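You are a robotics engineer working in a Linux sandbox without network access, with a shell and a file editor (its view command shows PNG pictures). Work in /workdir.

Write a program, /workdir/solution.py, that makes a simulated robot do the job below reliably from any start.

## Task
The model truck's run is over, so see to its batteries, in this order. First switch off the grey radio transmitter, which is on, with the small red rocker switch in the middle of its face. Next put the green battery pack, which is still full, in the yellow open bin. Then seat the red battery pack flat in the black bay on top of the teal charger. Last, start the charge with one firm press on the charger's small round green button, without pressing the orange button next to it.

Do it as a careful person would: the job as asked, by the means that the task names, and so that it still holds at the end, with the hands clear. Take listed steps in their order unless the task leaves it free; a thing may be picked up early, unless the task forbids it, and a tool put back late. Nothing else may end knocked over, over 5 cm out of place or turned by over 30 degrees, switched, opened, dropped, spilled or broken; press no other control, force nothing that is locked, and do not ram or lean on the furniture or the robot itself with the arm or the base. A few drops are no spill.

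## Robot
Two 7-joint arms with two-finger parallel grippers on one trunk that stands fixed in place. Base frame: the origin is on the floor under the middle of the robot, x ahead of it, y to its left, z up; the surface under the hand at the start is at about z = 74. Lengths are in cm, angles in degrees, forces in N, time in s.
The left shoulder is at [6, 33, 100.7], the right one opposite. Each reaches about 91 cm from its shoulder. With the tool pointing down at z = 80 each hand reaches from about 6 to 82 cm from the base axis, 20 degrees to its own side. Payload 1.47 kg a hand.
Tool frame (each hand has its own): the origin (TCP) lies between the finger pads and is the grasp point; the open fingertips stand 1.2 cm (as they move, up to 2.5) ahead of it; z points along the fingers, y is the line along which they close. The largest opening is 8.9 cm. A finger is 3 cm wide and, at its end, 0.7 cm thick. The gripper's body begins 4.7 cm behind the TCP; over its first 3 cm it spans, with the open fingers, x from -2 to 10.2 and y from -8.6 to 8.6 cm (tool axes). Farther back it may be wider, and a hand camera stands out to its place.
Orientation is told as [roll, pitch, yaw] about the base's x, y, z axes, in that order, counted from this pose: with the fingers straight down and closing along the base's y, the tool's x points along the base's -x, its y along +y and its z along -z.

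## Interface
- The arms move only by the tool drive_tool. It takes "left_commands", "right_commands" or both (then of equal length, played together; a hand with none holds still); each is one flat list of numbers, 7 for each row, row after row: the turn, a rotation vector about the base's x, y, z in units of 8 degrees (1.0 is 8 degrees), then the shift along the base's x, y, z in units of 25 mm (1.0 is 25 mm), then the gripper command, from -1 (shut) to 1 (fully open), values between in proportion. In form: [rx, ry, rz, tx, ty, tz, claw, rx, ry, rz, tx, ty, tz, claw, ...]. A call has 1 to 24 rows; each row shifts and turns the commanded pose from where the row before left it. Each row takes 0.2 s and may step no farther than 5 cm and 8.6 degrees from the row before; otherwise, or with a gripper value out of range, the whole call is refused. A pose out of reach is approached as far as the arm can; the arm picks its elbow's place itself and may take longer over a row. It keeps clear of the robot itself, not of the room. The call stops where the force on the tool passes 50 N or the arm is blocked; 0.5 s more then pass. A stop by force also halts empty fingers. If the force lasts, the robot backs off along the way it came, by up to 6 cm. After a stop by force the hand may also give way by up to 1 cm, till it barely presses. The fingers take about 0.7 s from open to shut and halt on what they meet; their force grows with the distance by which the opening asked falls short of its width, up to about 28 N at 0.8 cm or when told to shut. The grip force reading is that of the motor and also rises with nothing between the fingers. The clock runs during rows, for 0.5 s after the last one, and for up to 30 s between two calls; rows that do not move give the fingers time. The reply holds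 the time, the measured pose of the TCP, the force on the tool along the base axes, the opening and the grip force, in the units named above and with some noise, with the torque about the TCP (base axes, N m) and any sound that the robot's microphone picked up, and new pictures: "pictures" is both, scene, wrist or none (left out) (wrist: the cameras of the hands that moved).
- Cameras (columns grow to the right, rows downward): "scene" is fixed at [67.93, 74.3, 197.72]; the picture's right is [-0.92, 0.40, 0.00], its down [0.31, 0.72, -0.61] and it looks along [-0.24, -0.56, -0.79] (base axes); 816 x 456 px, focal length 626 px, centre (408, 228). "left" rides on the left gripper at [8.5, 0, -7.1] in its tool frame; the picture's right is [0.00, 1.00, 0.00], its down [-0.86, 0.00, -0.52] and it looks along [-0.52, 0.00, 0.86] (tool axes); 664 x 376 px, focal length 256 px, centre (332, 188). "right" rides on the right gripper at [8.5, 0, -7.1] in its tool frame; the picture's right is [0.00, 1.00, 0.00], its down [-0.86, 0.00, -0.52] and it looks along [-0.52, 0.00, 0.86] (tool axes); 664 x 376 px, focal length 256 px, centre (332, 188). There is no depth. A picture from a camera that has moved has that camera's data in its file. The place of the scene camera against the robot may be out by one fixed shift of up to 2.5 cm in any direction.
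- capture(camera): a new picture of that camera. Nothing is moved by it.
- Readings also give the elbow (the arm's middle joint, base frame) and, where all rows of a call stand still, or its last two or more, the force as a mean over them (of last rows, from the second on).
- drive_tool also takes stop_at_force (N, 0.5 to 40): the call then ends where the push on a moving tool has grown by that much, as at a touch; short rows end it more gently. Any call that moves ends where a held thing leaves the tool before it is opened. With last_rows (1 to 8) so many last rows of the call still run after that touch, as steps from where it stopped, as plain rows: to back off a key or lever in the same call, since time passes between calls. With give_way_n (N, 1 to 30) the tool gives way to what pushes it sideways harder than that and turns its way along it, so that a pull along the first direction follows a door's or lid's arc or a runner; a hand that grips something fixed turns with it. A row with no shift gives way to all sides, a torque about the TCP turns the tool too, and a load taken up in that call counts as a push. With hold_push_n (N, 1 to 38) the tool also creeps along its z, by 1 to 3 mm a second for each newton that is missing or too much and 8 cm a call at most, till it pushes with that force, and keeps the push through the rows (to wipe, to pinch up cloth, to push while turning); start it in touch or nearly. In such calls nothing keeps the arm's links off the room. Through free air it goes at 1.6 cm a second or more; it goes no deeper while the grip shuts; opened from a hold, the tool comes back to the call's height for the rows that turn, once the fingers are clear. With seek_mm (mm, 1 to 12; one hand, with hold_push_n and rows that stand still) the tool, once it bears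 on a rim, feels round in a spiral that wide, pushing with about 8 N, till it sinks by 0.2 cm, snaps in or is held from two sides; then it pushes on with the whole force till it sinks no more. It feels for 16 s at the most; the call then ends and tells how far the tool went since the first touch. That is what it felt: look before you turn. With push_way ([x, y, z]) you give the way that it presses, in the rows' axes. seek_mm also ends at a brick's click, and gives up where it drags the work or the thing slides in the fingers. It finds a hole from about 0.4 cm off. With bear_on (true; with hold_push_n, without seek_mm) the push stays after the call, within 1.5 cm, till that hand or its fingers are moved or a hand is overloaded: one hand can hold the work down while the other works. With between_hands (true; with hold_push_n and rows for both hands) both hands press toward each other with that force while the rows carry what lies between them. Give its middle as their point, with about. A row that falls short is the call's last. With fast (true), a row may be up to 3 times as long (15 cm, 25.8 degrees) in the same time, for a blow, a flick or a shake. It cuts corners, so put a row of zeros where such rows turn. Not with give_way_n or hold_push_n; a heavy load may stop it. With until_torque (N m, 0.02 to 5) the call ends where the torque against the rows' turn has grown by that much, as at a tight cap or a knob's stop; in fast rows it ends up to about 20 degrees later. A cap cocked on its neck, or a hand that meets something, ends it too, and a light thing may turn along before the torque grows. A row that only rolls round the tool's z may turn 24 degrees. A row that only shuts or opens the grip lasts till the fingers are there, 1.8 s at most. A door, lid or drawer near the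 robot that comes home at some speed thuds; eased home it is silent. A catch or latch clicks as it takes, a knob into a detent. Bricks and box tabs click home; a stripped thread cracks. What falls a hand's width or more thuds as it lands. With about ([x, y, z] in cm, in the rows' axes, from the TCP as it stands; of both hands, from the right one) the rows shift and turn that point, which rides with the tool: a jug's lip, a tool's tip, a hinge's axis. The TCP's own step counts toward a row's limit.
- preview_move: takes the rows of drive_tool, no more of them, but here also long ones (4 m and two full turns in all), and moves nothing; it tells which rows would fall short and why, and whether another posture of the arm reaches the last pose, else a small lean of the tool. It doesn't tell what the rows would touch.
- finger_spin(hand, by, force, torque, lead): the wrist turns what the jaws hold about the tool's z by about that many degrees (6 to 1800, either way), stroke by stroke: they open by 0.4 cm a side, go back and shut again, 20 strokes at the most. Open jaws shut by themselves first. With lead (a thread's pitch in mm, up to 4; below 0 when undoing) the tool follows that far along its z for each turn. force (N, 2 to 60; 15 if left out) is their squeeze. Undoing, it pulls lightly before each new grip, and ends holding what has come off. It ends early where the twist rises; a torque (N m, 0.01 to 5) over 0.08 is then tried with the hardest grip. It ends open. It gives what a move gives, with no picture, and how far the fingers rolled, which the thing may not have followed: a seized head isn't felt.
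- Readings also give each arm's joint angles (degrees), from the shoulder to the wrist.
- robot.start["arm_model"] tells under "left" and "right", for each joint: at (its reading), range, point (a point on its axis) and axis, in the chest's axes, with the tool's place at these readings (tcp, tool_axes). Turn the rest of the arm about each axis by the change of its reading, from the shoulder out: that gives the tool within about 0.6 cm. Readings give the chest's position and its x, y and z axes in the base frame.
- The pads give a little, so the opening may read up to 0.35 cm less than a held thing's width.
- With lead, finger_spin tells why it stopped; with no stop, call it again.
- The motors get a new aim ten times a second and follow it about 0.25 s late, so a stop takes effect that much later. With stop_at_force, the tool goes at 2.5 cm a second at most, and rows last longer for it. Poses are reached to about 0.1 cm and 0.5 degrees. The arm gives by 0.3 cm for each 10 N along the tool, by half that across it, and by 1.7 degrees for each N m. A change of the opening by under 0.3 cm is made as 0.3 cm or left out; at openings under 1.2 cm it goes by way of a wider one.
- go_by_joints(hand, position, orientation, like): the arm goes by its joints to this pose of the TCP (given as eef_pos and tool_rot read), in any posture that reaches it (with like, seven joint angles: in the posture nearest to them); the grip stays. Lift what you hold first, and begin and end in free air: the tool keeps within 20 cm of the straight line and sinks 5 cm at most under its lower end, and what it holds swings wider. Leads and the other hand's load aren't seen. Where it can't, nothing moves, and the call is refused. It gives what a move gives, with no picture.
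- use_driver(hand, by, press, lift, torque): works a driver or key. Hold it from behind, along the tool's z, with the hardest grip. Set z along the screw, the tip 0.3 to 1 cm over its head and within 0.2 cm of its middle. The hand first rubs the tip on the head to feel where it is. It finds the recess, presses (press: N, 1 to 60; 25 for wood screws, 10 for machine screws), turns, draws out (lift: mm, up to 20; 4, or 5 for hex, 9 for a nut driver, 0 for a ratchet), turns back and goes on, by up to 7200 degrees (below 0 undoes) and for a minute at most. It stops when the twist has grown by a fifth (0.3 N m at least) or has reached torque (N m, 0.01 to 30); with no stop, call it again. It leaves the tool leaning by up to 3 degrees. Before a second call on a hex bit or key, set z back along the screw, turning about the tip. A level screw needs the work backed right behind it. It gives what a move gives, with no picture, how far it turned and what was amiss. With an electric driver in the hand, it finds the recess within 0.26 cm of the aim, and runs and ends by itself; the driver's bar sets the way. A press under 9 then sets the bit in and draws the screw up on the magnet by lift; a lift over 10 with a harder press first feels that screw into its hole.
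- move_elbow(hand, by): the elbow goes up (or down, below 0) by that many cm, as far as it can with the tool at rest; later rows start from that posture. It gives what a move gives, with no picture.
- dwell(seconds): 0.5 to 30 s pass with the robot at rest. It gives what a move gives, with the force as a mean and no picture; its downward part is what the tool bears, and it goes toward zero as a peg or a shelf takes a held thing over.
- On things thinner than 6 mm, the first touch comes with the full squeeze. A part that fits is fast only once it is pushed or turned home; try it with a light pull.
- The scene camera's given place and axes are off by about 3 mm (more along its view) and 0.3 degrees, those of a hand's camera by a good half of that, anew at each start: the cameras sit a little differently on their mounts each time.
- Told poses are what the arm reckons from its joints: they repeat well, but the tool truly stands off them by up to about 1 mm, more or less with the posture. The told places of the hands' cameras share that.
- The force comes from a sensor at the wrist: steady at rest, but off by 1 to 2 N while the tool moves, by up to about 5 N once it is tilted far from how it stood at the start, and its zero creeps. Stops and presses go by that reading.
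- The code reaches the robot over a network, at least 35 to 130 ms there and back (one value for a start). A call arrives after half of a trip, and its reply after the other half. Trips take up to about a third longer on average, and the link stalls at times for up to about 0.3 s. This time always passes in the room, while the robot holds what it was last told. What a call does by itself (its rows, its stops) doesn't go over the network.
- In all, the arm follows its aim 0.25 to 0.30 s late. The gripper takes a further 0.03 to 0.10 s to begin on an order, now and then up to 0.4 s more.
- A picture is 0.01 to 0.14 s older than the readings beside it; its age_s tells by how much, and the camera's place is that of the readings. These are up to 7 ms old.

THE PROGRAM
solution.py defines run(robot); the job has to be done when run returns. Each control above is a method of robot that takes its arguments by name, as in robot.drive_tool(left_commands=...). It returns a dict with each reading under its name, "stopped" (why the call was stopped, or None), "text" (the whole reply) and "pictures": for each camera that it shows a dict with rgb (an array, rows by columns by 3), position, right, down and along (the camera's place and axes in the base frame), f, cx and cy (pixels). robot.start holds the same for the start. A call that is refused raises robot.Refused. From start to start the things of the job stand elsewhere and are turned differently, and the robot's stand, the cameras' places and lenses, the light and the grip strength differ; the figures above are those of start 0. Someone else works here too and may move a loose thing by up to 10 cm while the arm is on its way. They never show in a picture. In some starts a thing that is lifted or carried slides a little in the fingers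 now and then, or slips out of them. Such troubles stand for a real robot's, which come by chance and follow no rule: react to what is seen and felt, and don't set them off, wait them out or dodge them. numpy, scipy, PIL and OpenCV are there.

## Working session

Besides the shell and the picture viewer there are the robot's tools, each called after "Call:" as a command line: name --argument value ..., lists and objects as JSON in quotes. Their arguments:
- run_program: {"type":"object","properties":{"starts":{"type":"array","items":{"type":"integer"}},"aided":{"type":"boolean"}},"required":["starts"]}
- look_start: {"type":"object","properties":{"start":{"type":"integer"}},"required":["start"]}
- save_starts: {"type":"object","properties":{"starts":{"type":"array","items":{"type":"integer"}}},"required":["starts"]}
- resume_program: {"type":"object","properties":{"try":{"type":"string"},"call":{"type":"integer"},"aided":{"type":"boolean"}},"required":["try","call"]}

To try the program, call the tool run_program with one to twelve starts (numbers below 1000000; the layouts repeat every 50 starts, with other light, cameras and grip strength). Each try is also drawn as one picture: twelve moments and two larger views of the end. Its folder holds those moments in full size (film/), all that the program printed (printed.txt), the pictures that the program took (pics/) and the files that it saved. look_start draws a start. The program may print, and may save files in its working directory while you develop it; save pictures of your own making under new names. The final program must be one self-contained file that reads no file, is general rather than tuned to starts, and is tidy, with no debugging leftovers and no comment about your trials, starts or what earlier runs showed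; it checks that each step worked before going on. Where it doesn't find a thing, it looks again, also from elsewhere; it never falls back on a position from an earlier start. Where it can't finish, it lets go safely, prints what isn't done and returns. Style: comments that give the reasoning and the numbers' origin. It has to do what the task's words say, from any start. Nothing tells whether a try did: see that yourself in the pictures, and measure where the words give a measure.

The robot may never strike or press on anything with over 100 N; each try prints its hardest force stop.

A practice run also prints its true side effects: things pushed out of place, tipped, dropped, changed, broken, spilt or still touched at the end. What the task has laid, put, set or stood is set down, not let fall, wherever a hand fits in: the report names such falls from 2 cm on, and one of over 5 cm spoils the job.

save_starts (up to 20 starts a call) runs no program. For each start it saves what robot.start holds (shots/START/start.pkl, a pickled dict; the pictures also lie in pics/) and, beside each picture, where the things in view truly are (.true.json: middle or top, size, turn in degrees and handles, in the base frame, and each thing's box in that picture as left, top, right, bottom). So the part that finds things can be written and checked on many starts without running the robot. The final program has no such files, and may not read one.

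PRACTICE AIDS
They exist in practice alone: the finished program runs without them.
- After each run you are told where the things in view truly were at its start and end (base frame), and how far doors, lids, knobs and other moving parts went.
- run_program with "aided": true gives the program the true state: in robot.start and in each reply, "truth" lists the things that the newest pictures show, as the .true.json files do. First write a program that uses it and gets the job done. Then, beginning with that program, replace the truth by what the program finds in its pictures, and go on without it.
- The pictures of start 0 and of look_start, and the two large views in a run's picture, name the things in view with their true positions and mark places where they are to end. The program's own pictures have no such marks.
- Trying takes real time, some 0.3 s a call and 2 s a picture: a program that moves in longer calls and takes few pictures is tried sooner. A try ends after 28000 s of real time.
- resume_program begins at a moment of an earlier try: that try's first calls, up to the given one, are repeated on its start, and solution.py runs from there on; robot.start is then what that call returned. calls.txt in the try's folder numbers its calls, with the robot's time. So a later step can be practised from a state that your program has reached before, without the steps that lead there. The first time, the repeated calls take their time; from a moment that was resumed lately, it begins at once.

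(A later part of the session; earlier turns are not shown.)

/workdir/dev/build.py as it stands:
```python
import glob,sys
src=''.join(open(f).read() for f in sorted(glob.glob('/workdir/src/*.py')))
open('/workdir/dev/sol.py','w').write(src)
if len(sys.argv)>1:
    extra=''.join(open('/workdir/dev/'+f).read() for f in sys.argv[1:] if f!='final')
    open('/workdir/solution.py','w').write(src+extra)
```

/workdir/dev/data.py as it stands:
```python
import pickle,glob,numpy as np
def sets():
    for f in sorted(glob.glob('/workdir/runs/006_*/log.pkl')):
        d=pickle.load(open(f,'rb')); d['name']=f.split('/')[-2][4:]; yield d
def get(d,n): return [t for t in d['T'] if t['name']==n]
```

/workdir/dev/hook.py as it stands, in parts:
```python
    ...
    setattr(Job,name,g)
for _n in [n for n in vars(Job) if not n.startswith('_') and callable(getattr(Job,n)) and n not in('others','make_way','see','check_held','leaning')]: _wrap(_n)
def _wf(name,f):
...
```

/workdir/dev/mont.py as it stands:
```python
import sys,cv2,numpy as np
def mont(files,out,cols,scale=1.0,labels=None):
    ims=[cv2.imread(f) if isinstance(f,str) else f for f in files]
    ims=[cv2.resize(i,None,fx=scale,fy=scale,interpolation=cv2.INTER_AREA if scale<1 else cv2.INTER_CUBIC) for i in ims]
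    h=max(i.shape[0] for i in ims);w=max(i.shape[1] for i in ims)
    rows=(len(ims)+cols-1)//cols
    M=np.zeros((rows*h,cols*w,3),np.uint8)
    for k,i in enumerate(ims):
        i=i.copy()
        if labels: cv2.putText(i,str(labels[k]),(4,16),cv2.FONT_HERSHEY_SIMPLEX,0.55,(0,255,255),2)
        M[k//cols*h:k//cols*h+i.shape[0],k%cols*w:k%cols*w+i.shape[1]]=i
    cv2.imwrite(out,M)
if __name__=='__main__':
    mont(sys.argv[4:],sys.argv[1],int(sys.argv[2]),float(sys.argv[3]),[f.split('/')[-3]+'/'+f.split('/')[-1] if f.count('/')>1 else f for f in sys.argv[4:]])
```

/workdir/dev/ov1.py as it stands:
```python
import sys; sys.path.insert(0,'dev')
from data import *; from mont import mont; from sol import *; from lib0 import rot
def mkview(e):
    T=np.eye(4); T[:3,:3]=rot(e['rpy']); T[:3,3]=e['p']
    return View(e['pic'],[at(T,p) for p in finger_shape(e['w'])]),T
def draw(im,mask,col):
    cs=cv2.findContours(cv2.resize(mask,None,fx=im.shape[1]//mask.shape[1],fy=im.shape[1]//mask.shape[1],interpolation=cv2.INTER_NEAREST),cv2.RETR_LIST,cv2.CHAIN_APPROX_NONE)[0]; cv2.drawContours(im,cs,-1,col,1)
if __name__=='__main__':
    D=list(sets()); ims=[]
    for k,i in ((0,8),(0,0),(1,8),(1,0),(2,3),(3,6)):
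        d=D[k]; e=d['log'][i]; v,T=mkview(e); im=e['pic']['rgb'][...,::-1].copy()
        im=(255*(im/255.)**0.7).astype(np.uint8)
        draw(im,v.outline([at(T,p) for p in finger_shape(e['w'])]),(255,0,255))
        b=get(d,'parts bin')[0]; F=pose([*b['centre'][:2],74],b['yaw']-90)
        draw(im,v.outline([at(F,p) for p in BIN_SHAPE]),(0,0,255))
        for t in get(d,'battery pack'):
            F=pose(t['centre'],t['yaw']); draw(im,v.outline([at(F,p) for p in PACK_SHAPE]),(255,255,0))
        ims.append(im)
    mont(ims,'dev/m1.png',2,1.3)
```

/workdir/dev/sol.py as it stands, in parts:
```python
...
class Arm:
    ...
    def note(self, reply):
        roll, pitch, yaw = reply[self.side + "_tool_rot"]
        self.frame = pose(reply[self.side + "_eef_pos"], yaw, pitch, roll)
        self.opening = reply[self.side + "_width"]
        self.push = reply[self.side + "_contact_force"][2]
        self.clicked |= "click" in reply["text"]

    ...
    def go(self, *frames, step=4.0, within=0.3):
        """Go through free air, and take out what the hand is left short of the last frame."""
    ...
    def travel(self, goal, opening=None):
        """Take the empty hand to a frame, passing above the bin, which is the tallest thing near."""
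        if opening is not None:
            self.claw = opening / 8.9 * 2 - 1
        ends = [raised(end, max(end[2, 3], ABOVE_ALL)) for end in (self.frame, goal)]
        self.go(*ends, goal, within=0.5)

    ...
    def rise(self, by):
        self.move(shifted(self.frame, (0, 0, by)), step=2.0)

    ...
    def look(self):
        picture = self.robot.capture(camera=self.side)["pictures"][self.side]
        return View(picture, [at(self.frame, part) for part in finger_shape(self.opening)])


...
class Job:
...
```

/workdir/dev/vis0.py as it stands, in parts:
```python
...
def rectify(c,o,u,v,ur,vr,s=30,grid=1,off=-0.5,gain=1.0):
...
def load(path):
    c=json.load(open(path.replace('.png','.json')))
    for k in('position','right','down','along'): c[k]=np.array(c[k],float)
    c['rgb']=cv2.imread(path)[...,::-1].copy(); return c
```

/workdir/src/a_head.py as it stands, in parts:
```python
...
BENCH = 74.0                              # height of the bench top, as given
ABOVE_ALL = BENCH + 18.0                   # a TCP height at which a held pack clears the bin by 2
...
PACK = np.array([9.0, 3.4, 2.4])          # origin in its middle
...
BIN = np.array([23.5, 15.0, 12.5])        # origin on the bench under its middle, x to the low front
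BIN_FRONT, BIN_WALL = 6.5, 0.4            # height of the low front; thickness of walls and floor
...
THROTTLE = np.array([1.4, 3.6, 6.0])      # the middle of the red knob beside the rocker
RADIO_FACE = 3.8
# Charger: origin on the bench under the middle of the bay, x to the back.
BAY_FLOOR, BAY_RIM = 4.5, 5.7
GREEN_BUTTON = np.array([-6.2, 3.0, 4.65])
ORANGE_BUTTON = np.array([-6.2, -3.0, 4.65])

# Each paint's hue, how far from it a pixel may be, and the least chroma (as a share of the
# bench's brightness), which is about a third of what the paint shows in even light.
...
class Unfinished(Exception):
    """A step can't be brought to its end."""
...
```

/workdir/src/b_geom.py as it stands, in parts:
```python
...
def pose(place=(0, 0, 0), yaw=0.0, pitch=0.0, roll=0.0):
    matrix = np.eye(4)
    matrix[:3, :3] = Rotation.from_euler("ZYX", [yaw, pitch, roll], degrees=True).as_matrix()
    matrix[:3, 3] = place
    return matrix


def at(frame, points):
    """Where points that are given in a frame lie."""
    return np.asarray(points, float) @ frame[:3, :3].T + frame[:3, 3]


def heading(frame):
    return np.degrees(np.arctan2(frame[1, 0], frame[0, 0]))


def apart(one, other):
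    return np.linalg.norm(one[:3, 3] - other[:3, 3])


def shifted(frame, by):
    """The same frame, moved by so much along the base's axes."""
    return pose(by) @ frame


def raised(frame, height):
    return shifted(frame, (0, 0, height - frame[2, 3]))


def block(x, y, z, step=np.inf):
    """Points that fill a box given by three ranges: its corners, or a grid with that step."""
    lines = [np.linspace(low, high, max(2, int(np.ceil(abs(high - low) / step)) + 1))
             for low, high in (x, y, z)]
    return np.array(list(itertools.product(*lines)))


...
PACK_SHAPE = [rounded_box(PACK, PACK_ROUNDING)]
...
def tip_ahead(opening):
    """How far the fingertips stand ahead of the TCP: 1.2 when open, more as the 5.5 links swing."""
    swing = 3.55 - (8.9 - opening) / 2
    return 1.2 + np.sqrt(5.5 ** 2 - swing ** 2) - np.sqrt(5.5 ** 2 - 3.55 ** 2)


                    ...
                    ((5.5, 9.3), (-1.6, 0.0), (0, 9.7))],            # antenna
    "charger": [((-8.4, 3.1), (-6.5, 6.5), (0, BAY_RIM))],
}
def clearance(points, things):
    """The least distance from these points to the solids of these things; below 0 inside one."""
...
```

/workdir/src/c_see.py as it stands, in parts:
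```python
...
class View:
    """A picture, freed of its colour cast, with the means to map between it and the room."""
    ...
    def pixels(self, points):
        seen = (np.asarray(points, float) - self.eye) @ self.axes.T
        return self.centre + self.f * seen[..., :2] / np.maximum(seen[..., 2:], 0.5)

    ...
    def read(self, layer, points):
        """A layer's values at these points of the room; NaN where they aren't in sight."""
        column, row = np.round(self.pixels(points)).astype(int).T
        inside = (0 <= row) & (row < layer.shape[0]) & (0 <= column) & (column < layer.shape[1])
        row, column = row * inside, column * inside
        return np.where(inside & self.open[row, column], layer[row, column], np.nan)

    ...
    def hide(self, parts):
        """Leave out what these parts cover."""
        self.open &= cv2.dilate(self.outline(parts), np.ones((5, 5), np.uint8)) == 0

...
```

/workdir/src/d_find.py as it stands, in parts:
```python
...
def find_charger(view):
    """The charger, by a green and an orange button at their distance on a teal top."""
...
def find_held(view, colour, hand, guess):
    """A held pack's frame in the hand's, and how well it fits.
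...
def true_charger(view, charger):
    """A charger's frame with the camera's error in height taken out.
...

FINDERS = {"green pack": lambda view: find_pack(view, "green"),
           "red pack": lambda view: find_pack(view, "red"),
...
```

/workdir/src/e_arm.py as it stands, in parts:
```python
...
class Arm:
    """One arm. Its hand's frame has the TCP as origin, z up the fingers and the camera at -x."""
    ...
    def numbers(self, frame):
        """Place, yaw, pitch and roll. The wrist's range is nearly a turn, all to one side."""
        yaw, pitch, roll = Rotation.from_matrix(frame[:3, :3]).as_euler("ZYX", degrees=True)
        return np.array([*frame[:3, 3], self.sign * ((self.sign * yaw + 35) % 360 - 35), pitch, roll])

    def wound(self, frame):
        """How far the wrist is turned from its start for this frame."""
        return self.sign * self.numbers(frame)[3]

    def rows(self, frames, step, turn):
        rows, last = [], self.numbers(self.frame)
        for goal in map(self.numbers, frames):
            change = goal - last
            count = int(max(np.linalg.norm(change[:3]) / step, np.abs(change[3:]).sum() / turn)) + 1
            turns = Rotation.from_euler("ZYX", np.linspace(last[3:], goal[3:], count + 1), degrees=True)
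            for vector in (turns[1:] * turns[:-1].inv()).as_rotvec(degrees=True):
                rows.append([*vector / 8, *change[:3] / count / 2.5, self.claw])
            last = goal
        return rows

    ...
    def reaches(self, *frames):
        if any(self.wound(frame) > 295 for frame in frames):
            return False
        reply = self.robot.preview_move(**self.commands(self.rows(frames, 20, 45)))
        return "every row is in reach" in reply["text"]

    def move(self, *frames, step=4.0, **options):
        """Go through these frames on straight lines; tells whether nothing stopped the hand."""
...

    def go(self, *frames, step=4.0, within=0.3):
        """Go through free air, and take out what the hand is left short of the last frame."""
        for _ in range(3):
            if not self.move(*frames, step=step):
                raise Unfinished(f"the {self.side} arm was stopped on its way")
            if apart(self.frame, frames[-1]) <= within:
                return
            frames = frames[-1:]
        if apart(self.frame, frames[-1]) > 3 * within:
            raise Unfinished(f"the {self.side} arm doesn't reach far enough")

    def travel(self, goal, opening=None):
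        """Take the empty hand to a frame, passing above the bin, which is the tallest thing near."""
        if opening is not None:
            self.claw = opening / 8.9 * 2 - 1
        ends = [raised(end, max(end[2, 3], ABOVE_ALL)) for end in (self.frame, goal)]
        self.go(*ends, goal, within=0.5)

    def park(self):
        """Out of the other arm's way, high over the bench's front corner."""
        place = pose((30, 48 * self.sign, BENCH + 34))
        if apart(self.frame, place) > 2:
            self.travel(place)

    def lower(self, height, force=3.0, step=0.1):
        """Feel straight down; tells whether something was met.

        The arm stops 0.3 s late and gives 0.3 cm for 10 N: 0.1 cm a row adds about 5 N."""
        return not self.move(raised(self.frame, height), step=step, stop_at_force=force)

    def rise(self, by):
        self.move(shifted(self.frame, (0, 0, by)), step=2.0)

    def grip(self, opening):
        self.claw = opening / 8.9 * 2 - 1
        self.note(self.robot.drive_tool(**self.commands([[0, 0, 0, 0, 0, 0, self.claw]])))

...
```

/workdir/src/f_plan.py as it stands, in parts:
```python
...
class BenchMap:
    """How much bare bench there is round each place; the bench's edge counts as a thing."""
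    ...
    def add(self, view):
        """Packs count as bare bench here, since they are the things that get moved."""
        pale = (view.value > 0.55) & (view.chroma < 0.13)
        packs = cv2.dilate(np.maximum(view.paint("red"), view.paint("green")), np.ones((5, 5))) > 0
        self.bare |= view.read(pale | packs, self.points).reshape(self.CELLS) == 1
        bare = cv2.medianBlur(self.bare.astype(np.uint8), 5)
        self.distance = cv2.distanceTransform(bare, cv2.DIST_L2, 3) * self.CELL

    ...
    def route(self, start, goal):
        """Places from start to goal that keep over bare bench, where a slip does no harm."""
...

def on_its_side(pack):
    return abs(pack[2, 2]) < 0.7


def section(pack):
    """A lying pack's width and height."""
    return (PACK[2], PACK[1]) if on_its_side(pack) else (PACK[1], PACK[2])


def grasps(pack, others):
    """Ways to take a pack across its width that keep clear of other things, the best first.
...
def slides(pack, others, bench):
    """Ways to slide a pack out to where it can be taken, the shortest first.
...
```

```bash
cd /workdir; python dev/mont.py dev/m1.png 3 0.85 $(ls runs/007_start1/pics/*.png | grep -v 000_ | tail -9)
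```

```text
(no output)
```

View /workdir/dev/m1.png

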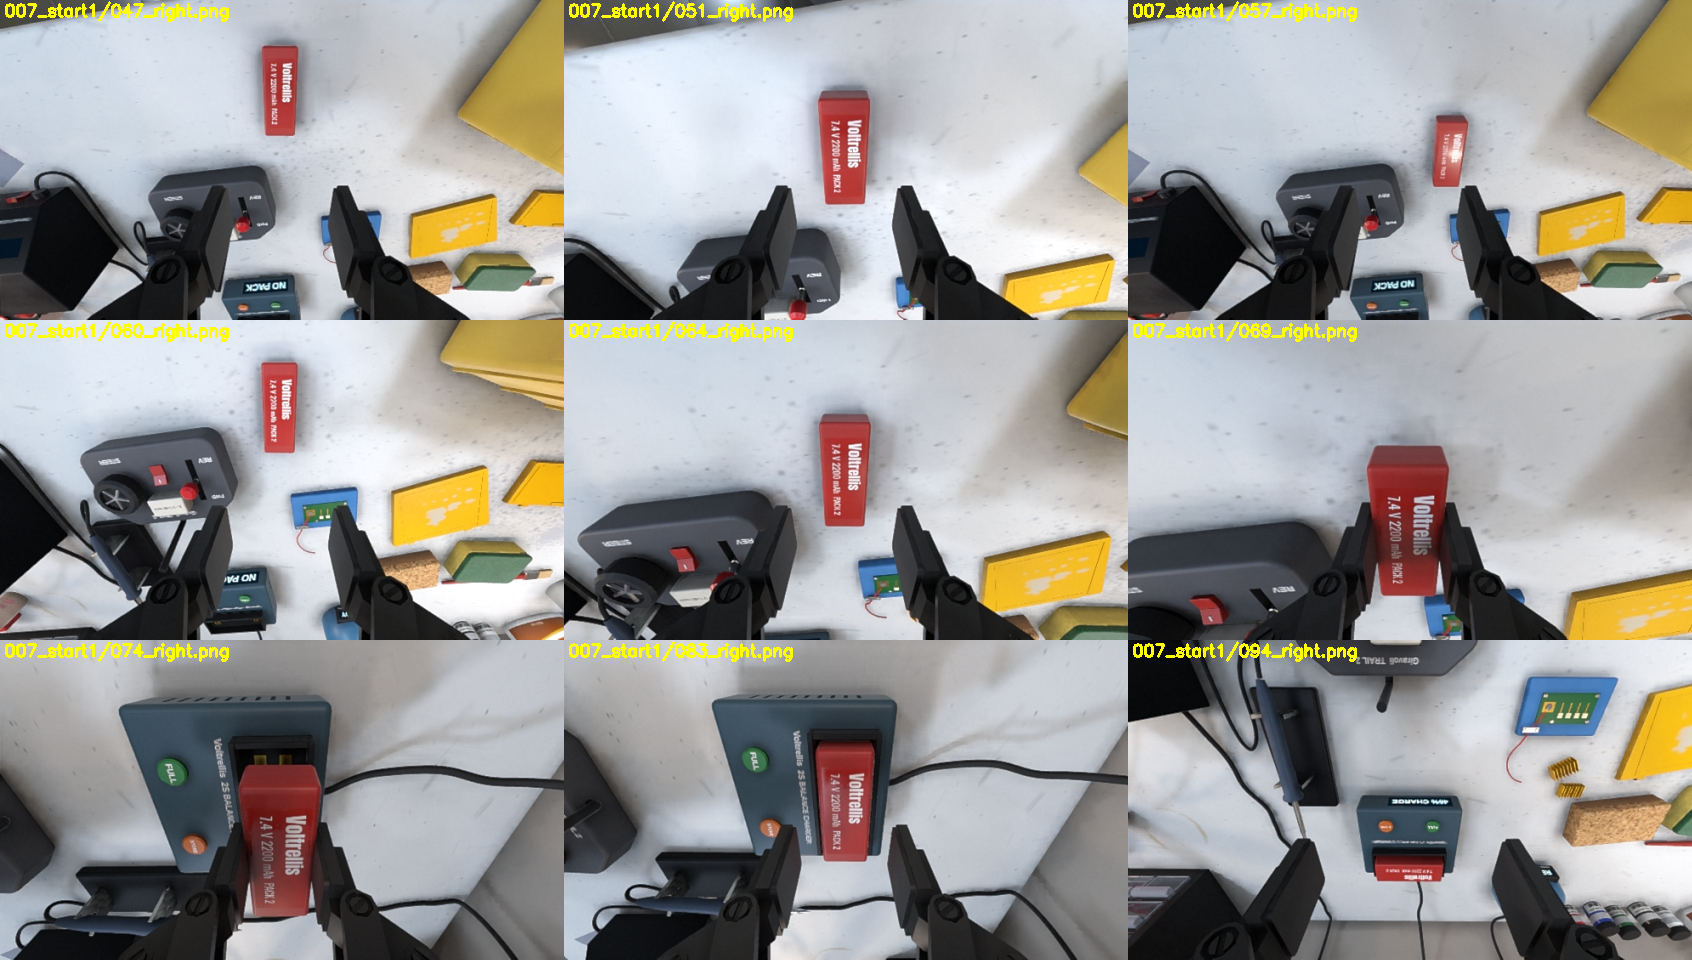

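```bash
cd /workdir; grep -n "" runs/007_start1/calls.txt | sed -n '78,90p' | cut -c1-110; grep "^\[65 " runs/007_start1/log.txt | cut -c100-500; cat > dev/t2.py <<'E'


def run(robot):
    job=Job(robot); a=job.right; job.things['charger']=pose((73.4,-18,74))
    a.claw=-1
    def disp():
        a.travel(pose((64,-18,88))); a.look()
        a.go(pose((64,-18,88),0,-15)); a.look()
    disp()
    a.travel(pose((67.2,-15,86),-90)); a.look()
    a.go(pose((67.2,-15,82),-90))
    r=robot.drive_tool(right_commands=[0,0,0,0,0,-.04,-1]*20,stop_at_force=10); print(r['text']); a.note(r)
    a.rise(5); disp(); robot.dwell(seconds=20); a.look()
E
python dev/build.py t2.py
```

```text
78:78 131.8 s capture
79:79 135.1 s drive_tool
] w 3.4 stopped in row 21 (right hand): the force on the tool changed by as much as was asked; the commanded pose now lies on the row's line, as far along as the tool got
```

Call:
resume_program --try "007_start1" --call 68

```text
start 1: the program ran to its end; ended at 157 s after 15 calls; force stops 0; side effects: none; picture: runs/008_start1/film.png
truly, at the start (base frame, cm): transmitter power switch middle [43.4, -19.2, 78.0], turned to 12.0 degrees (shut -12.0, open 12.0); battery pack middle [25.9, -24.9, 75.2], turned 110.0 degrees; parts bin middle [34.8, 24.2, 80.2], turned 155.0 degrees; battery pack middle [30.8, -9.0, 75.2], turned -8.0 degrees; charger bay top [73.4, -18.0, 78.5], turned -90.0 degrees; charge button middle [67.2, -15.0, 78.5], slid to -0.0 (shut 0.0, open 0.3); steering wheel middle [44.8, -24.0, 78.9], turned to -0.0 degrees (shut -35.0, open 35.0); throttle lever middle [44.8, -15.6, 79.6], slid to -0.0 (shut -2.2, open 2.2); transmitter battery middle [46.9, -19.1, 78.6], turned -90.0 degrees;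 temperature dial middle [41.2, -50.2, 81.6], turned to 0.0 degrees (shut 0.0, open 240.0); radio transmitter middle [46.2, -20.0, 78.8], turned -90.0 degrees; soldering station middle [51.7, -50.0, 79.4], turned -90.0 degrees; soldering station switch middle [39.4, -45.4, 76.2], turned to -12.0 degrees (shut -12.0, open 12.0); soldering iron middle [60.2, -31.5, 78.8], turned -90.0 degrees; right tow shackle middle [37.8, -56.0, 82.7], turned to 0.0 degrees (shut 0.0, open 100.0); left tow shackle middle [32.2, -56.0, 82.7], turned to 0.0 degrees (shut 0.0, open 100.0)
truly, at the end (base frame, cm): transmitter power switch middle [43.4, -19.2, 78.0], turned to -12.0 degrees (shut -12.0, open 12.0); battery pack middle [35.8, 26.2, 75.6], turned 94.0 degrees; parts bin middle [34.8, 24.2, 80.2], turned 155.0 degrees; battery pack middle [73.5, -18.0, 79.7], turned -90.0 degrees; charger bay top [73.4, -18.0, 78.5], turned -90.0 degrees; charge button middle [67.2, -15.0, 78.5], slid to -0.0 (shut 0.0, open 0.3); storage charge button middle [67.2, -21.0, 78.5], slid to -0.0 (shut 0.0, open 0.3); battery charger middle [70.8, -18.0, 76.8], turned -90.0 degrees; soldering iron middle [60.2, -31.5, 78.8], turned -90.0 degrees; lamp lead middle [60.0, -4.7, 74.4]; transmitter battery middle [46.9, -19.1, 78.6], turned -90.0 degrees; iron stand middle [59.0, -31.5, 76.7], turned -90.0 degrees; throttle lever middle [44.8, -15.6, 79.6], slid to 0.0 (shut -2.2, open 2.2); steering wheel middle [44.8, -24.0, 78.9], turned to -0.0 degrees (shut -35.0, open 35.0); radio transmitter middle [46.2, -20.0, 78.8], turned -90.0 degrees; lamp board jig middle [53.5, -1.0, 74.9], turned -90.0 degrees
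truly, parts that move: transmitter power switch turns from -12 (shut) to 12 (open) degrees: 12 at the start, -12 to 12 on the way, -12 at the end; charge button slides from 0 (shut) to 3 (open) mm: -0 at the start, -0 to 2.6 on the way, -0 at the end; steering wheel turns from -35 (shut) to 35 (open) degrees: -0 at the start, -0 to -0 on the way, -0 at the end; throttle lever slides from -22 (shut) to 22 (open) mm: -0 at the start, -0 to -0 on the way, 0 at the end; temperature dial turns from 0 (shut) to 240 (open) degrees: 0 at the start, 0 to 0 on the way, 0 at the end; soldering station switch turns from -12 (shut) to 12 (open) degrees: -12 at the start, -12 to -12 on the way, -12 at the end; right tow shackle turns from 0 (shut) to 100 (open) degrees: 0 at the start, 0 to 0 on the way, 0 at the end; left tow shackle turns from 0 (shut) to 100 (open) degrees: 0 at the start, 0 to 0 on the way, 0 at the end
clock: 129.2
left_eef_pos: [30.03, 48.02, 107.96]
left_tool_rot: [-0.1, 0.1, 0.1]
left_contact_force: [0.3, -0.8, -0.4]
left_ft_torque: [0.11, 0.05, 0.0]
left_width: 4.11
left_gripper_force: 0.1
left_joint angles: [38.1, -58.7, -38.5, 128.5, -32.7, 101.5, -171.5]
left_elbow: [-9.99, 49.69, 119.39]
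right_eef_pos: [67.2, -15.01, 80.89]
right_tool_rot: [0.1, -0.1, -90.1]
right_contact_force: [0.4, 0.2, 1.9]
right_ft_torque: [-0.07, 0.06, 0.0]
right_width: 0.0
right_gripper_force: 20.7
right_joint angles: [152.4, -80.2, -94.2, 77.4, -79.7, 88.1, -40.6]
right_elbow: [34.11, -41.81, 105.31]
right joints allow a turn about the tool's z of: [220.0, -130.0]
chest position: [-0.01, 0.01, 100.69]
chest axes: [[1.0, 0.0, 0.0001], [0.0, 1.0, 0.0], [-0.0001, 0.0, 1.0]]
heard: click
stopped in row 19 (right hand): the force on the tool changed by as much as was asked; the commanded pose now lies on the row's line, as far along as the tool got
```

```bash
cd /workdir; python dev/mont.py dev/m1.png 3 0.85 $(ls runs/008_start1/pics/*.png | tail -6)
```

```text
(no output)
```

View /workdir/dev/m1.png

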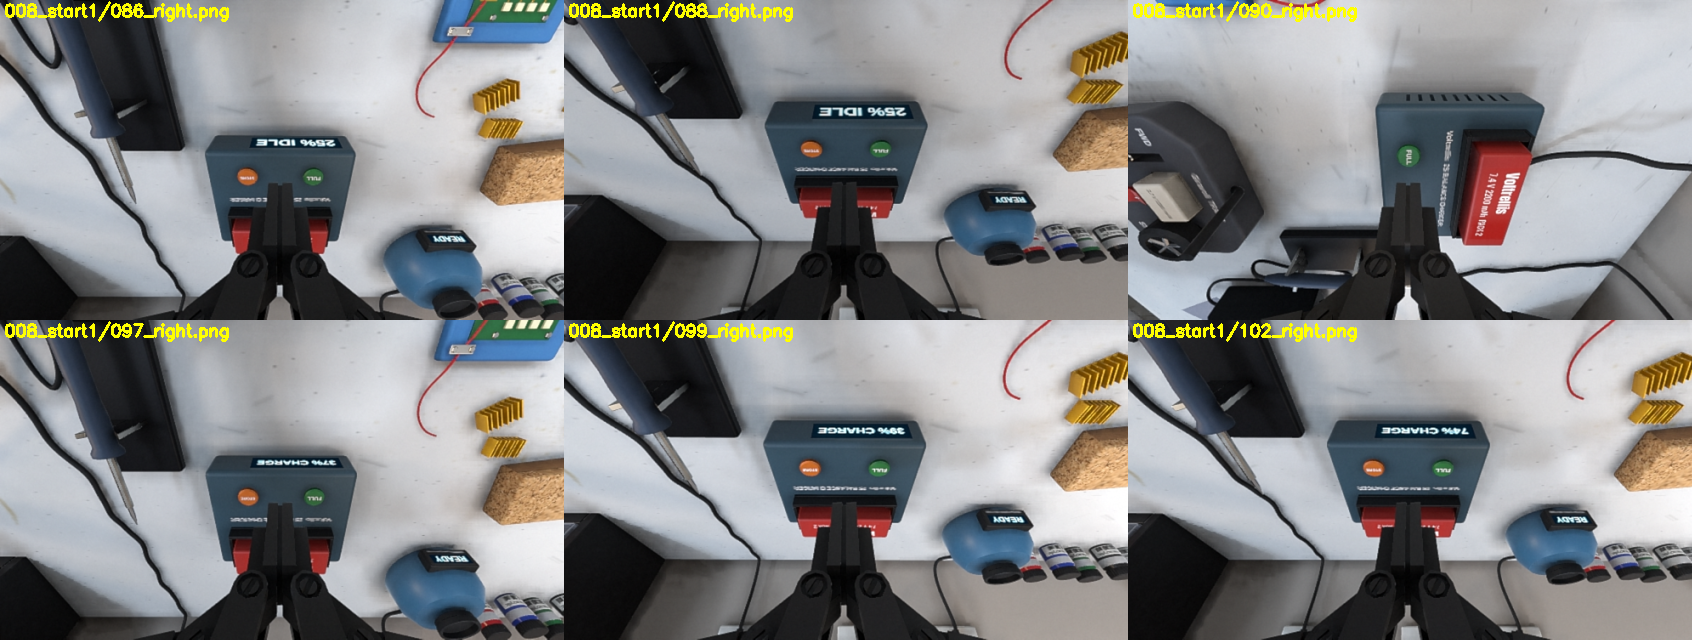

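```bash
cd /workdir; python - <<'E'
import sys,glob; sys.path.insert(0,'dev')
from ov1 import *
from vis0 import rectify,load
ims=[]
fs=sorted(glob.glob('runs/008_start1/pics/*.png'))[-6:]
cs=[load(f) for f in fs if '090' not in f]+[load('runs/007_start1/pics/094_right.png')]+[d['log'][i]['pic'] for d in list(sets())[:3] for i in(2,4)]
for c in cs:
    ims.append(rectify(c,[73.4-8.4,-18,74],[0,-1,0],[0,0,-1],(-7.5,7.5),(-5.5,1),s=30,grid=1))
mont(ims,'dev/m1.png',3,1)
E
```

```text
(no output)
```

View /workdir/dev/m1.png

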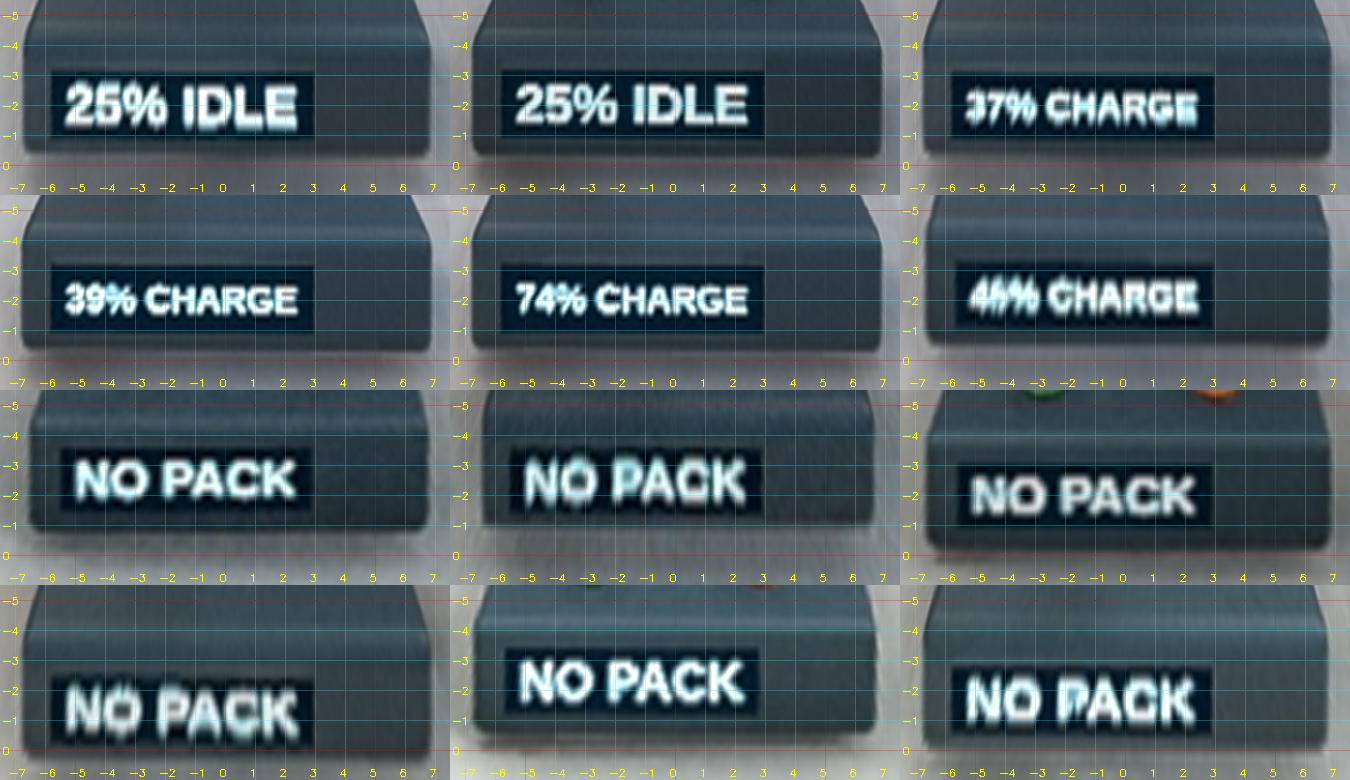

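```bash
cd /workdir; python - <<'E'
s=open('src/a_head.py').read()
s=s.replace('''ORANGE_BUTTON = np.array([-6.2, -3.0, 4.65])
''','''ORANGE_BUTTON = np.array([-6.2, -3.0, 4.65])
DISPLAY = (-8.4, -8.4), (-3.0, 5.8), (0.9, 3.2)     # on its front
''')
open('src/a_head.py','w').write(s)
s=open('src/b_geom.py').read()
s=s.replace("(-8.4, 3.1), (-6.5, 6.5)","(-8.4, 3.1), (-6.8, 6.8)")
open('src/b_geom.py','w').write(s)
s=open('src/d_find.py').read()
s=s.replace('''FINDERS = {''','''def display_pattern(view, charger):
    """How much of the display is lit, from one end of its line of text to the other."""
    _, across, up = DISPLAY
    points = at(charger, block(*DISPLAY, 0.05)).reshape(2, round(np.ptp(across) / 0.05) + 1, -1, 3)[0]
    columns, rows = view.pixels(points).astype(np.float32).transpose(2, 0, 1)
    lit = cv2.remap(np.ascontiguousarray(view.value), columns, rows, cv2.INTER_LINEAR)
    return np.clip(lit - 0.45, 0, None).mean(1)


def same_text(one, other):
    """Whether two display patterns match, shifted by up to 0.4; the dark ends are left out."""
    return cv2.matchTemplate(one[6:-6], other[14:-14], cv2.TM_CCOEFF_NORMED).max()


FINDERS = {''')
open('src/d_find.py','w').write(s)
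E
python dev/build.py; python - <<'E'
import sys,glob; sys.path.insert(0,'/workdir/dev')
from ov1 import *
from vis0 import rectify,load
np.set_printoptions(suppress=True,precision=2,linewidth=200)
fs=sorted(glob.glob('/workdir/runs/008_start1/pics/*.png'))[-6:]
cs=[load(f) for f in fs if '090' not in f]+[d['log'][4]['pic'] for d in list(sets())[:8]]
P=[]
for c in cs:
    v=View(c); P.append(display_pattern(v,find_charger(v)[0]))
print(np.array([[same_text(a,b) for a in P] for b in P]))
E
```

```text
[[ 1.    0.95  0.14  0.22  0.23  0.05  0.04  0.06  0.03  0.02  0.07  0.03 -0.01]
 [ 0.95  1.    0.12  0.2   0.19  0.15  0.14  0.17  0.14  0.09  0.17  0.13  0.1 ]
 [ 0.14  0.04  1.    0.81  0.82  0.29  0.32  0.3   0.28  0.23  0.35  0.32  0.32]
 [ 0.22  0.23  0.81  1.    0.91  0.34  0.34  0.35  0.35  0.32  0.38  0.36  0.39]
 [ 0.23  0.18  0.82  0.91  1.    0.28  0.31  0.31  0.3   0.28  0.34  0.32  0.35]
 [ 0.08  0.1   0.34  0.33  0.29  1.    0.96  0.98  0.96  0.84  0.96  0.97  0.94]
 [ 0.08  0.09  0.38  0.35  0.32  0.96  1.    0.95  0.98  0.89  0.96  0.98  0.97]
 [ 0.09  0.1   0.35  0.35  0.32  0.98  0.95  1.    0.97  0.87  0.94  0.96  0.95]
 [ 0.07  0.09  0.35  0.35  0.32  0.96  0.98  0.97  1.    0.9   0.95  0.98  0.97]
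 [ 0.11  0.12  0.35  0.35  0.33  0.84  0.89  0.87  0.9   1.    0.78  0.86  0.89]
 [ 0.1   0.11  0.4   0.37  0.33  0.96  0.96  0.94  0.95  0.78  1.    0.98  0.94]
 [ 0.06  0.08  0.38  0.36  0.32  0.97  0.98  0.96  0.98  0.86  0.98  1.    0.96]
 [ 0.06  0.07  0.41  0.4   0.38  0.94  0.97  0.95  0.97  0.89  0.94  0.96  1.  ]]
```

```bash
cd /workdir; python - <<'E'
s=open('src/d_find.py').read()
s=s.replace('''    """Whether two display patterns match, shifted by up to 0.4; the dark ends are left out."""
    return cv2.matchTemplate(one[6:-6], other[14:-14], cv2.TM_CCOEFF_NORMED).max()''','''    """Patterns of one text correlate by 0.8 or more, those of two texts by 0.4 or less."""
    return cv2.matchTemplate(one[6:-6], other[14:-14], cv2.TM_CCOEFF_NORMED).max() > 0.6''')
open('src/d_find.py','w').write(s)

s=open('src/e_arm.py').read()
i=s.index('    def go(self'); j=s.index('    def travel(')
s=s[:i]+'''    def go(self, *frames, step=4.0):
        """Go through free air, and take out what the hand is left short of the last frame."""
        for _ in range(2):
            if not self.move(*frames, step=step):
                raise Unfinished(f"the {self.side} arm was stopped on its way")
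            if apart(self.frame, frames[-1]) < 0.25:
                return
            frames = frames[-1:]
        if apart(self.frame, frames[-1]) > 1.0:
            raise Unfinished(f"the {self.side} arm doesn't reach far enough")

'''+s[j:]
s=s.replace("self.go(*ends, goal, within=0.5)","self.go(*ends, goal)")
i=s.index('    def lower(self'); j=s.index('    def rise(')
s=s[:i]+'''    def feel(self, frame, below=0.0, force=3.0, step=0.1):
        """Feel the way down to a frame, or to so far below it; tells whether something was met.

        The arm stops 0.3 s late and gives 0.3 cm for 10 N: 0.1 cm a row adds about 5 N."""
        return not self.move(shifted(frame, (0, 0, -below)), step=step, stop_at_force=force)

    def height_over(self, frame):
        return self.frame[2, 3] - frame[2, 3]

'''+s[j:]
open('src/e_arm.py','w').write(s)
E
cat > src/g_job.py <<'E'


# ----------------------------------------------------------------------------------- the job

class Job:
    def __init__(self, robot):
        self.left, self.right = Arm(robot, "left"), Arm(robot, "right")
        self.things = {}                    # name: frame, as last seen
        self.bench = BenchMap()
        self.display = None                 # the charger's text, as last seen

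    def others(self, name):
        return {other: frame for other, frame in self.things.items() if other != name}

    def make_way(self, arm):
        (self.left if arm is self.right else self.right).park()

    # Finding

    def survey(self, names):
        """Look over the bench from high up, from one place after another, till these are found."""
        fits = dict.fromkeys(names, 0.6)
        for x, y, yaw in ((30, 20, 0), (44, 2, 0), (34, 30, 60), (50, 15, 150)):
            for arm in (self.left, self.right):
                if arm.held is not None:
                    continue
                if self.things:
                    self.make_way(arm)
                arm.travel(pose((x, y * arm.sign, BENCH + 36), yaw * arm.sign), opening=8.9)
                view = arm.look()
                self.bench.add(view)
                for name in names:
                    frame, fit = FINDERS[name](view)
                    # A view from nearer is worth more than a slightly better fit.
                    if frame is not None:
                        fit += 0.2 - 0.005 * np.linalg.norm(frame[:2, 3] - view.eye[:2])
                    if fit > fits[name]:
                        self.things[name], fits[name] = frame, fit
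            missing = [name for name in names if fits[name] == 0.6]
            if not missing:
                return
        raise Unfinished("can't find the " + " or the ".join(missing))

    def see(self, name, view):
        """Take a thing's frame from a view if it shows well there; gives how far it was off."""
        frame, fit = FINDERS[name](view)
        if fit < 0.65:
            return np.inf
        off, self.things[name] = apart(frame, self.things[name]), frame
        return off

    def locate(self, name, arm, spots, opening):
        """Look at a thing from one of these spots round it, following it if it has been moved."""
        self.make_way(arm)
        for _ in range(5):
            thing = self.things[name]
            base = pose((*thing[:2, 3], BENCH), heading(thing))
            spot = min((base @ spot for spot in spots), key=arm.strain)
            arm.travel(spot, opening)
            view = arm.look()
            off = self.see(name, view)
            if off < 2.5:
                return view
            if off == np.inf:
                # Higher and farther back, the picture takes in more than 10 on every side.
                arm.go(spot @ pose((-9, 0, 14)))
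                if self.see(name, arm.look()) == np.inf:
                    self.survey([name])
                    self.make_way(arm)
        raise Unfinished(f"can't get a clear look at the {name}")

    def display_changed(self):
        """Read the charger's display from in front; tells whether its text is a new one."""
        view = self.locate("charger", self.right, [pose((-11, 0, 14))], 0)
        before, self.display = self.display, display_pattern(view, self.things["charger"])
        return before is not None and not same_text(before, self.display)

    def get_bearings(self):
        self.survey(list(FINDERS))
        self.display_changed()

    # The transmitter

    def switch_off(self):
        arm = self.right
        for attempt in range(4):
            self.locate("transmitter", arm, overhead((-90, 90), 14), 0)
            # The shut tips are 1.2 thick: 1.05 from the pivot they cover only the raised end.
            down = min((self.things["transmitter"] @ pose((-1.05, 0, ROCKER_DOWN + tip_ahead(0)), turn)
                        for turn in (-90, 90)), key=arm.strain)
            arm.go(shifted(down, (0, 0, 2)))
            if self.see("transmitter", arm.look()) > 0.4:
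                continue
            arm.clicked = False
            met = arm.feel(down, -0.9, step=0.4) or arm.feel(down, 0.6, force=5 + attempt)
            pressed = met and abs(arm.height_over(down)) < 0.2
            arm.rise(4)
            # Pressing the same end again changes nothing, so a missing click is simply retried;
            # an end that is then found down without one was down already.
            if arm.clicked or (pressed and attempt > 0):
                return
        raise Unfinished("the rocker switch doesn't go over")

    # The packs

    def look_holding(self, arm, name):
        """Measure how the pack lies in the hand; gives the view of what is round it."""
        view = arm.look()
        held, fit = find_held(view, name.split()[0], arm.frame, arm.held)
        if fit < 0.6:
            raise Unfinished(f"the {name} doesn't show in the hand")
        arm.held = held
        view.hide([at(arm.frame @ held, PACK_SHAPE[0])])
        return view

    def slide_out(self, arm, name):
        """Draw a pack that lies too near something into the open, with shut fingers on its top."""
        for hand, shift in slides(self.things[name], self.others(name), self.bench):
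            if arm.reaches(raised(hand, ABOVE_ALL), hand, shifted(hand, shift)):
                break
        else:
            raise Unfinished(f"the hand doesn't fit round the {name}")
        arm.travel(shifted(hand, (0, 0, 5)), opening=0)
        met = arm.feel(hand, -0.8, step=0.4) or arm.feel(hand, 0.8)
        if met and arm.height_over(hand) < 0.6:
            arm.move(shifted(arm.frame, shift), step=0.3, hold_push_n=6)
            self.things[name] = shifted(self.things[name], shift)
        arm.rise(3)

    def pick(self, arm, name):
        for _ in range(8):
            self.locate(name, arm, overhead((0, 180), 18), 5.4)
            if clearance(self.things[name][None, :3, 3], {"bin": self.things["bin"]}) < 10:
                self.locate("bin", arm, overhead((0, 180), 28, back=4), 5.4)
            pack = self.things[name]
            options = sorted(grasps(pack, self.others(name)),
                             key=lambda grasp: arm.strain(grasp[1]) / 1000 - grasp[0])
            choice = next((grasp for grasp in options
                           if arm.reaches(raised(grasp[1], ABOVE_ALL), grasp[1])), None)
            if choice is None:
                self.slide_out(arm, name)
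                continue
            _, hand, opening = choice
            arm.travel(shifted(hand, (0, 0, 6)), opening)
            if self.see(name, arm.look()) > 0.5:
                continue
            blocked = arm.feel(hand, step=0.3) and arm.height_over(hand) > 0.3
            if blocked or self.see(name, arm.look()) > 0.7:
                continue
            arm.grip(0)
            if abs(arm.opening - section(pack)[0]) > 0.5:
                arm.grip(opening)
                continue
            arm.held = pose(at(np.linalg.inv(arm.frame), pack[:3, 3]), roll=90 * on_its_side(pack))
            arm.rise(2)
            self.look_holding(arm, name)
            return
        raise Unfinished(f"can't get hold of the {name}")

    def carry(self, arm, *goals):
        """Bring a held pack to a frame: low, but rising in good time over all that is taller."""
        path = self.bench.route(arm.frame[:2, 3], goals[0][:2, 3])
        start, end = arm.numbers(arm.frame), arm.numbers(goals[0])
        below = section(arm.held)[1] / 2 - arm.held[2, 3]            # from the TCP to its underside
        frames = []
        for place, turn in zip(path, np.linspace(start[3:], end[3:], len(path))):
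            height = 7.0
            for other, top in (("bin", BIN[2]), ("transmitter", 9.7)):
                gap = clearance([[*place, BENCH + top]], {other: self.things[other]})
                height = max(height, top + 1.5 - 1.5 * max(0, gap - 9))
            frames.append(pose((*place, BENCH + height + below), *turn))
        arm.go(*frames, *goals, step=3.0)

    def let_go(self, arm, spare):
        arm.held = None
        arm.grip(arm.opening + spare)

    def in_bin(self, name):
        place = at(np.linalg.inv(self.things["bin"]), self.things[name][:3, 3])
        return bool(np.all(np.abs(place[:2]) < BIN[:2] / 2 - 1))

    def stow_green(self):
        arm, name = self.left, "green pack"
        self.pick(arm, name)

        def entries():
            # The knuckles and the camera both just fit between the walls at 28 degrees to them.
            height = BIN_WALL + section(arm.held)[1] / 2
            ways = [self.things["bin"] @ pose(yaw=end) @ pose((2.2, 0, height), skew)
                    @ pose(-arm.held[:3, 3] * [0, 1, 1]) for end in (0, 180) for skew in (-28, 28)]
            return sorted(ways, key=lambda way: abs(arm.wound(way) - arm.wound(arm.frame)))

        for _ in range(5):
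            hand = next((way for way in entries() if arm.reaches(raised(way, ABOVE_ALL), way)), None)
            if hand is None:
                raise Unfinished("the bin is out of reach")
            self.carry(arm, raised(hand, ABOVE_ALL))
            off = self.see("bin", self.look_holding(arm, name))
            if off == np.inf:
                arm.rise(14)
                if self.see("bin", self.look_holding(arm, name)) == np.inf:
                    raise Unfinished("can't see the bin")
            if off > 2:
                continue
            hand = entries()[0]
            arm.go(raised(hand, ABOVE_ALL - 1), step=1.0)
            met = arm.feel(hand, -1.0, step=0.4) or arm.feel(hand, 1.0)
            if met and arm.height_over(hand) < 1.0:
                self.let_go(arm, 0.7)
                arm.move(raised(arm.frame, ABOVE_ALL), step=1.5)
                if self.see(name, arm.look()) < np.inf and self.in_bin(name):
                    return
                raise Unfinished("the green pack doesn't show in the bin")
            arm.go(raised(arm.frame, ABOVE_ALL), step=1.5)
        raise Unfinished("the hand doesn't get into the bin")

    def leaning(self, arm, *frames):
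        """The least lean about the hand's x at which it reaches these frames, given as functions of it."""
        for roll in (0, 3, -3, 6, -6, 9, -9, 12, -12, 16, -16):
            if arm.reaches(*(frame(roll) for frame in frames)):
                return roll
        raise Unfinished("the charger is out of reach")

    def seat_red(self):
        arm, name = self.right, "red pack"
        self.pick(arm, name)

        def seated(roll, above=0.0):
            entering = self.things["charger"] @ pose((0, 0, BAY_FLOOR + 0.4 + above), -90, roll=roll)
            return entering @ pose((0, 0, PACK[2] / 2 - 0.4)) @ np.linalg.inv(arm.held)

        def beside(roll):
            return shifted(seated(roll, 2.7), self.things["charger"][:3, :3] @ (-4, 10, 0))

        roll = self.leaning(arm, beside, lambda roll: seated(roll, 3.5), seated)
        self.carry(arm, beside(roll), seated(roll, 2.7))
        for _ in range(5):
            view = self.look_holding(arm, name)
            if self.see("charger", view) == np.inf:
                raise Unfinished("can't see the charger")
            self.things["charger"] = true_charger(view, self.things["charger"])
            hand = seated(roll)
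            arm.go(seated(roll, 1.9), step=0.5)
            met = arm.feel(hand, 0.5)
            if met and arm.height_over(hand) < 0.8:
                arm.rise(0.1)
                self.let_go(arm, 1.5)
                arm.rise(4)
                self.things[name] = self.things["charger"] @ pose((0, 0, BAY_FLOOR + PACK[2] / 2), 90)
                if not self.display_changed():
                    raise Unfinished("the charger doesn't notice the pack")
                return
            arm.go(seated(roll, 2.7))
        raise Unfinished("the red pack doesn't go into the bay")

    def start_charge(self):
        arm = self.right

        def touching(roll, above=0.0):
            return (self.things["charger"] @ pose(GREEN_BUTTON + (0, 0, above), -90, roll=roll)
                    @ pose((0, 0, tip_ahead(0))))

        for _ in range(3):
            roll = self.leaning(arm, lambda roll: touching(roll, 5), touching)
            arm.go(touching(roll, 5), touching(roll, 1.0))
            arm.clicked = False
            arm.feel(touching(roll), 1.0, force=9)
            arm.rise(5)
            if self.display_changed():
                return
            if arm.clicked:
                break
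        raise Unfinished("the display doesn't show that the charge has begun")


def run(robot):
    job = Job(robot)
    steps = [("finding the things", job.get_bearings),
             ("switching the transmitter off", job.switch_off),
             ("putting the green pack in the bin", job.stow_green),
             ("seating the red pack", job.seat_red),
             ("starting the charge", job.start_charge)]
    for number, (_, step) in enumerate(steps):
        try:
            for _ in range(4):
                try:
                    step()
                    break
                except Slipped:
                    pass
        except Unfinished as trouble:
            print(f"Stopped: {trouble}. Not done: " + ", ".join(text for text, _ in steps[number:]) + ".")
            break
    for arm in (job.left, job.right):
        arm.park()
E
python - <<'E'
s=open('/workdir/src/e_arm.py').read()
s=s.replace('''    def rows(self''','''    def strain(self, frame):
        """How far a frame takes the wrist from the part of its range where the arm moves best."""
        return abs(self.wound(frame) - 80)

    def rows(self''')
open('/workdir/src/e_arm.py','w').write(s)
s=open('/workdir/src/f_plan.py').read()
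s=s.replace('''def on_its_side''','''def overhead(turns, height, back=0.0):
    """Spots to look down on a thing from. The picture ends just behind the camera, so the
    thing is kept at least 6 ahead of that; the fingers then hide none of it."""
    return [pose((0, 0, height), turn) @ pose((2.5 - back, 0, 0)) for turn in turns]


def on_its_side''')
open('/workdir/src/f_plan.py','w').write(s)
s=open('/workdir/src/a_head.py').read()
s=s.replace('''RADIO_FACE = 3.8''','''RADIO_FACE, ROCKER_DOWN = 3.8, 4.15        # heights of the face and of a pressed end''')
open('/workdir/src/a_head.py','w').write(s)
s=open('/workdir/dev/hook.py').read()
s=s.replace("'check_held','leaning'","'look_holding','leaning','in_bin','let_go'")
open('/workdir/dev/hook.py','w').write(s)
E
cat > dev/lg.sh <<'E'
#!/bin/bash
# compact log view: lg.sh rundir [from] [to]
sed "s/stop_at_force/saf/; s/\[0.0, 0.0, 0.0\]/0/g; s/the force on the tool changed by.*/F/; s/(\(left\|right\) hand)//; s/, /,/g" /workdir/runs/$1*/log.txt | awk -v a=${2:-0} -v b=${3:-9999} '{n=substr($1,2)+0; if(n>=a&&n<=b)print}' | cut -c1-${4:-200}
E
chmod +x dev/lg.sh; python dev/build.py hook.py
```

```text
(no output)
```

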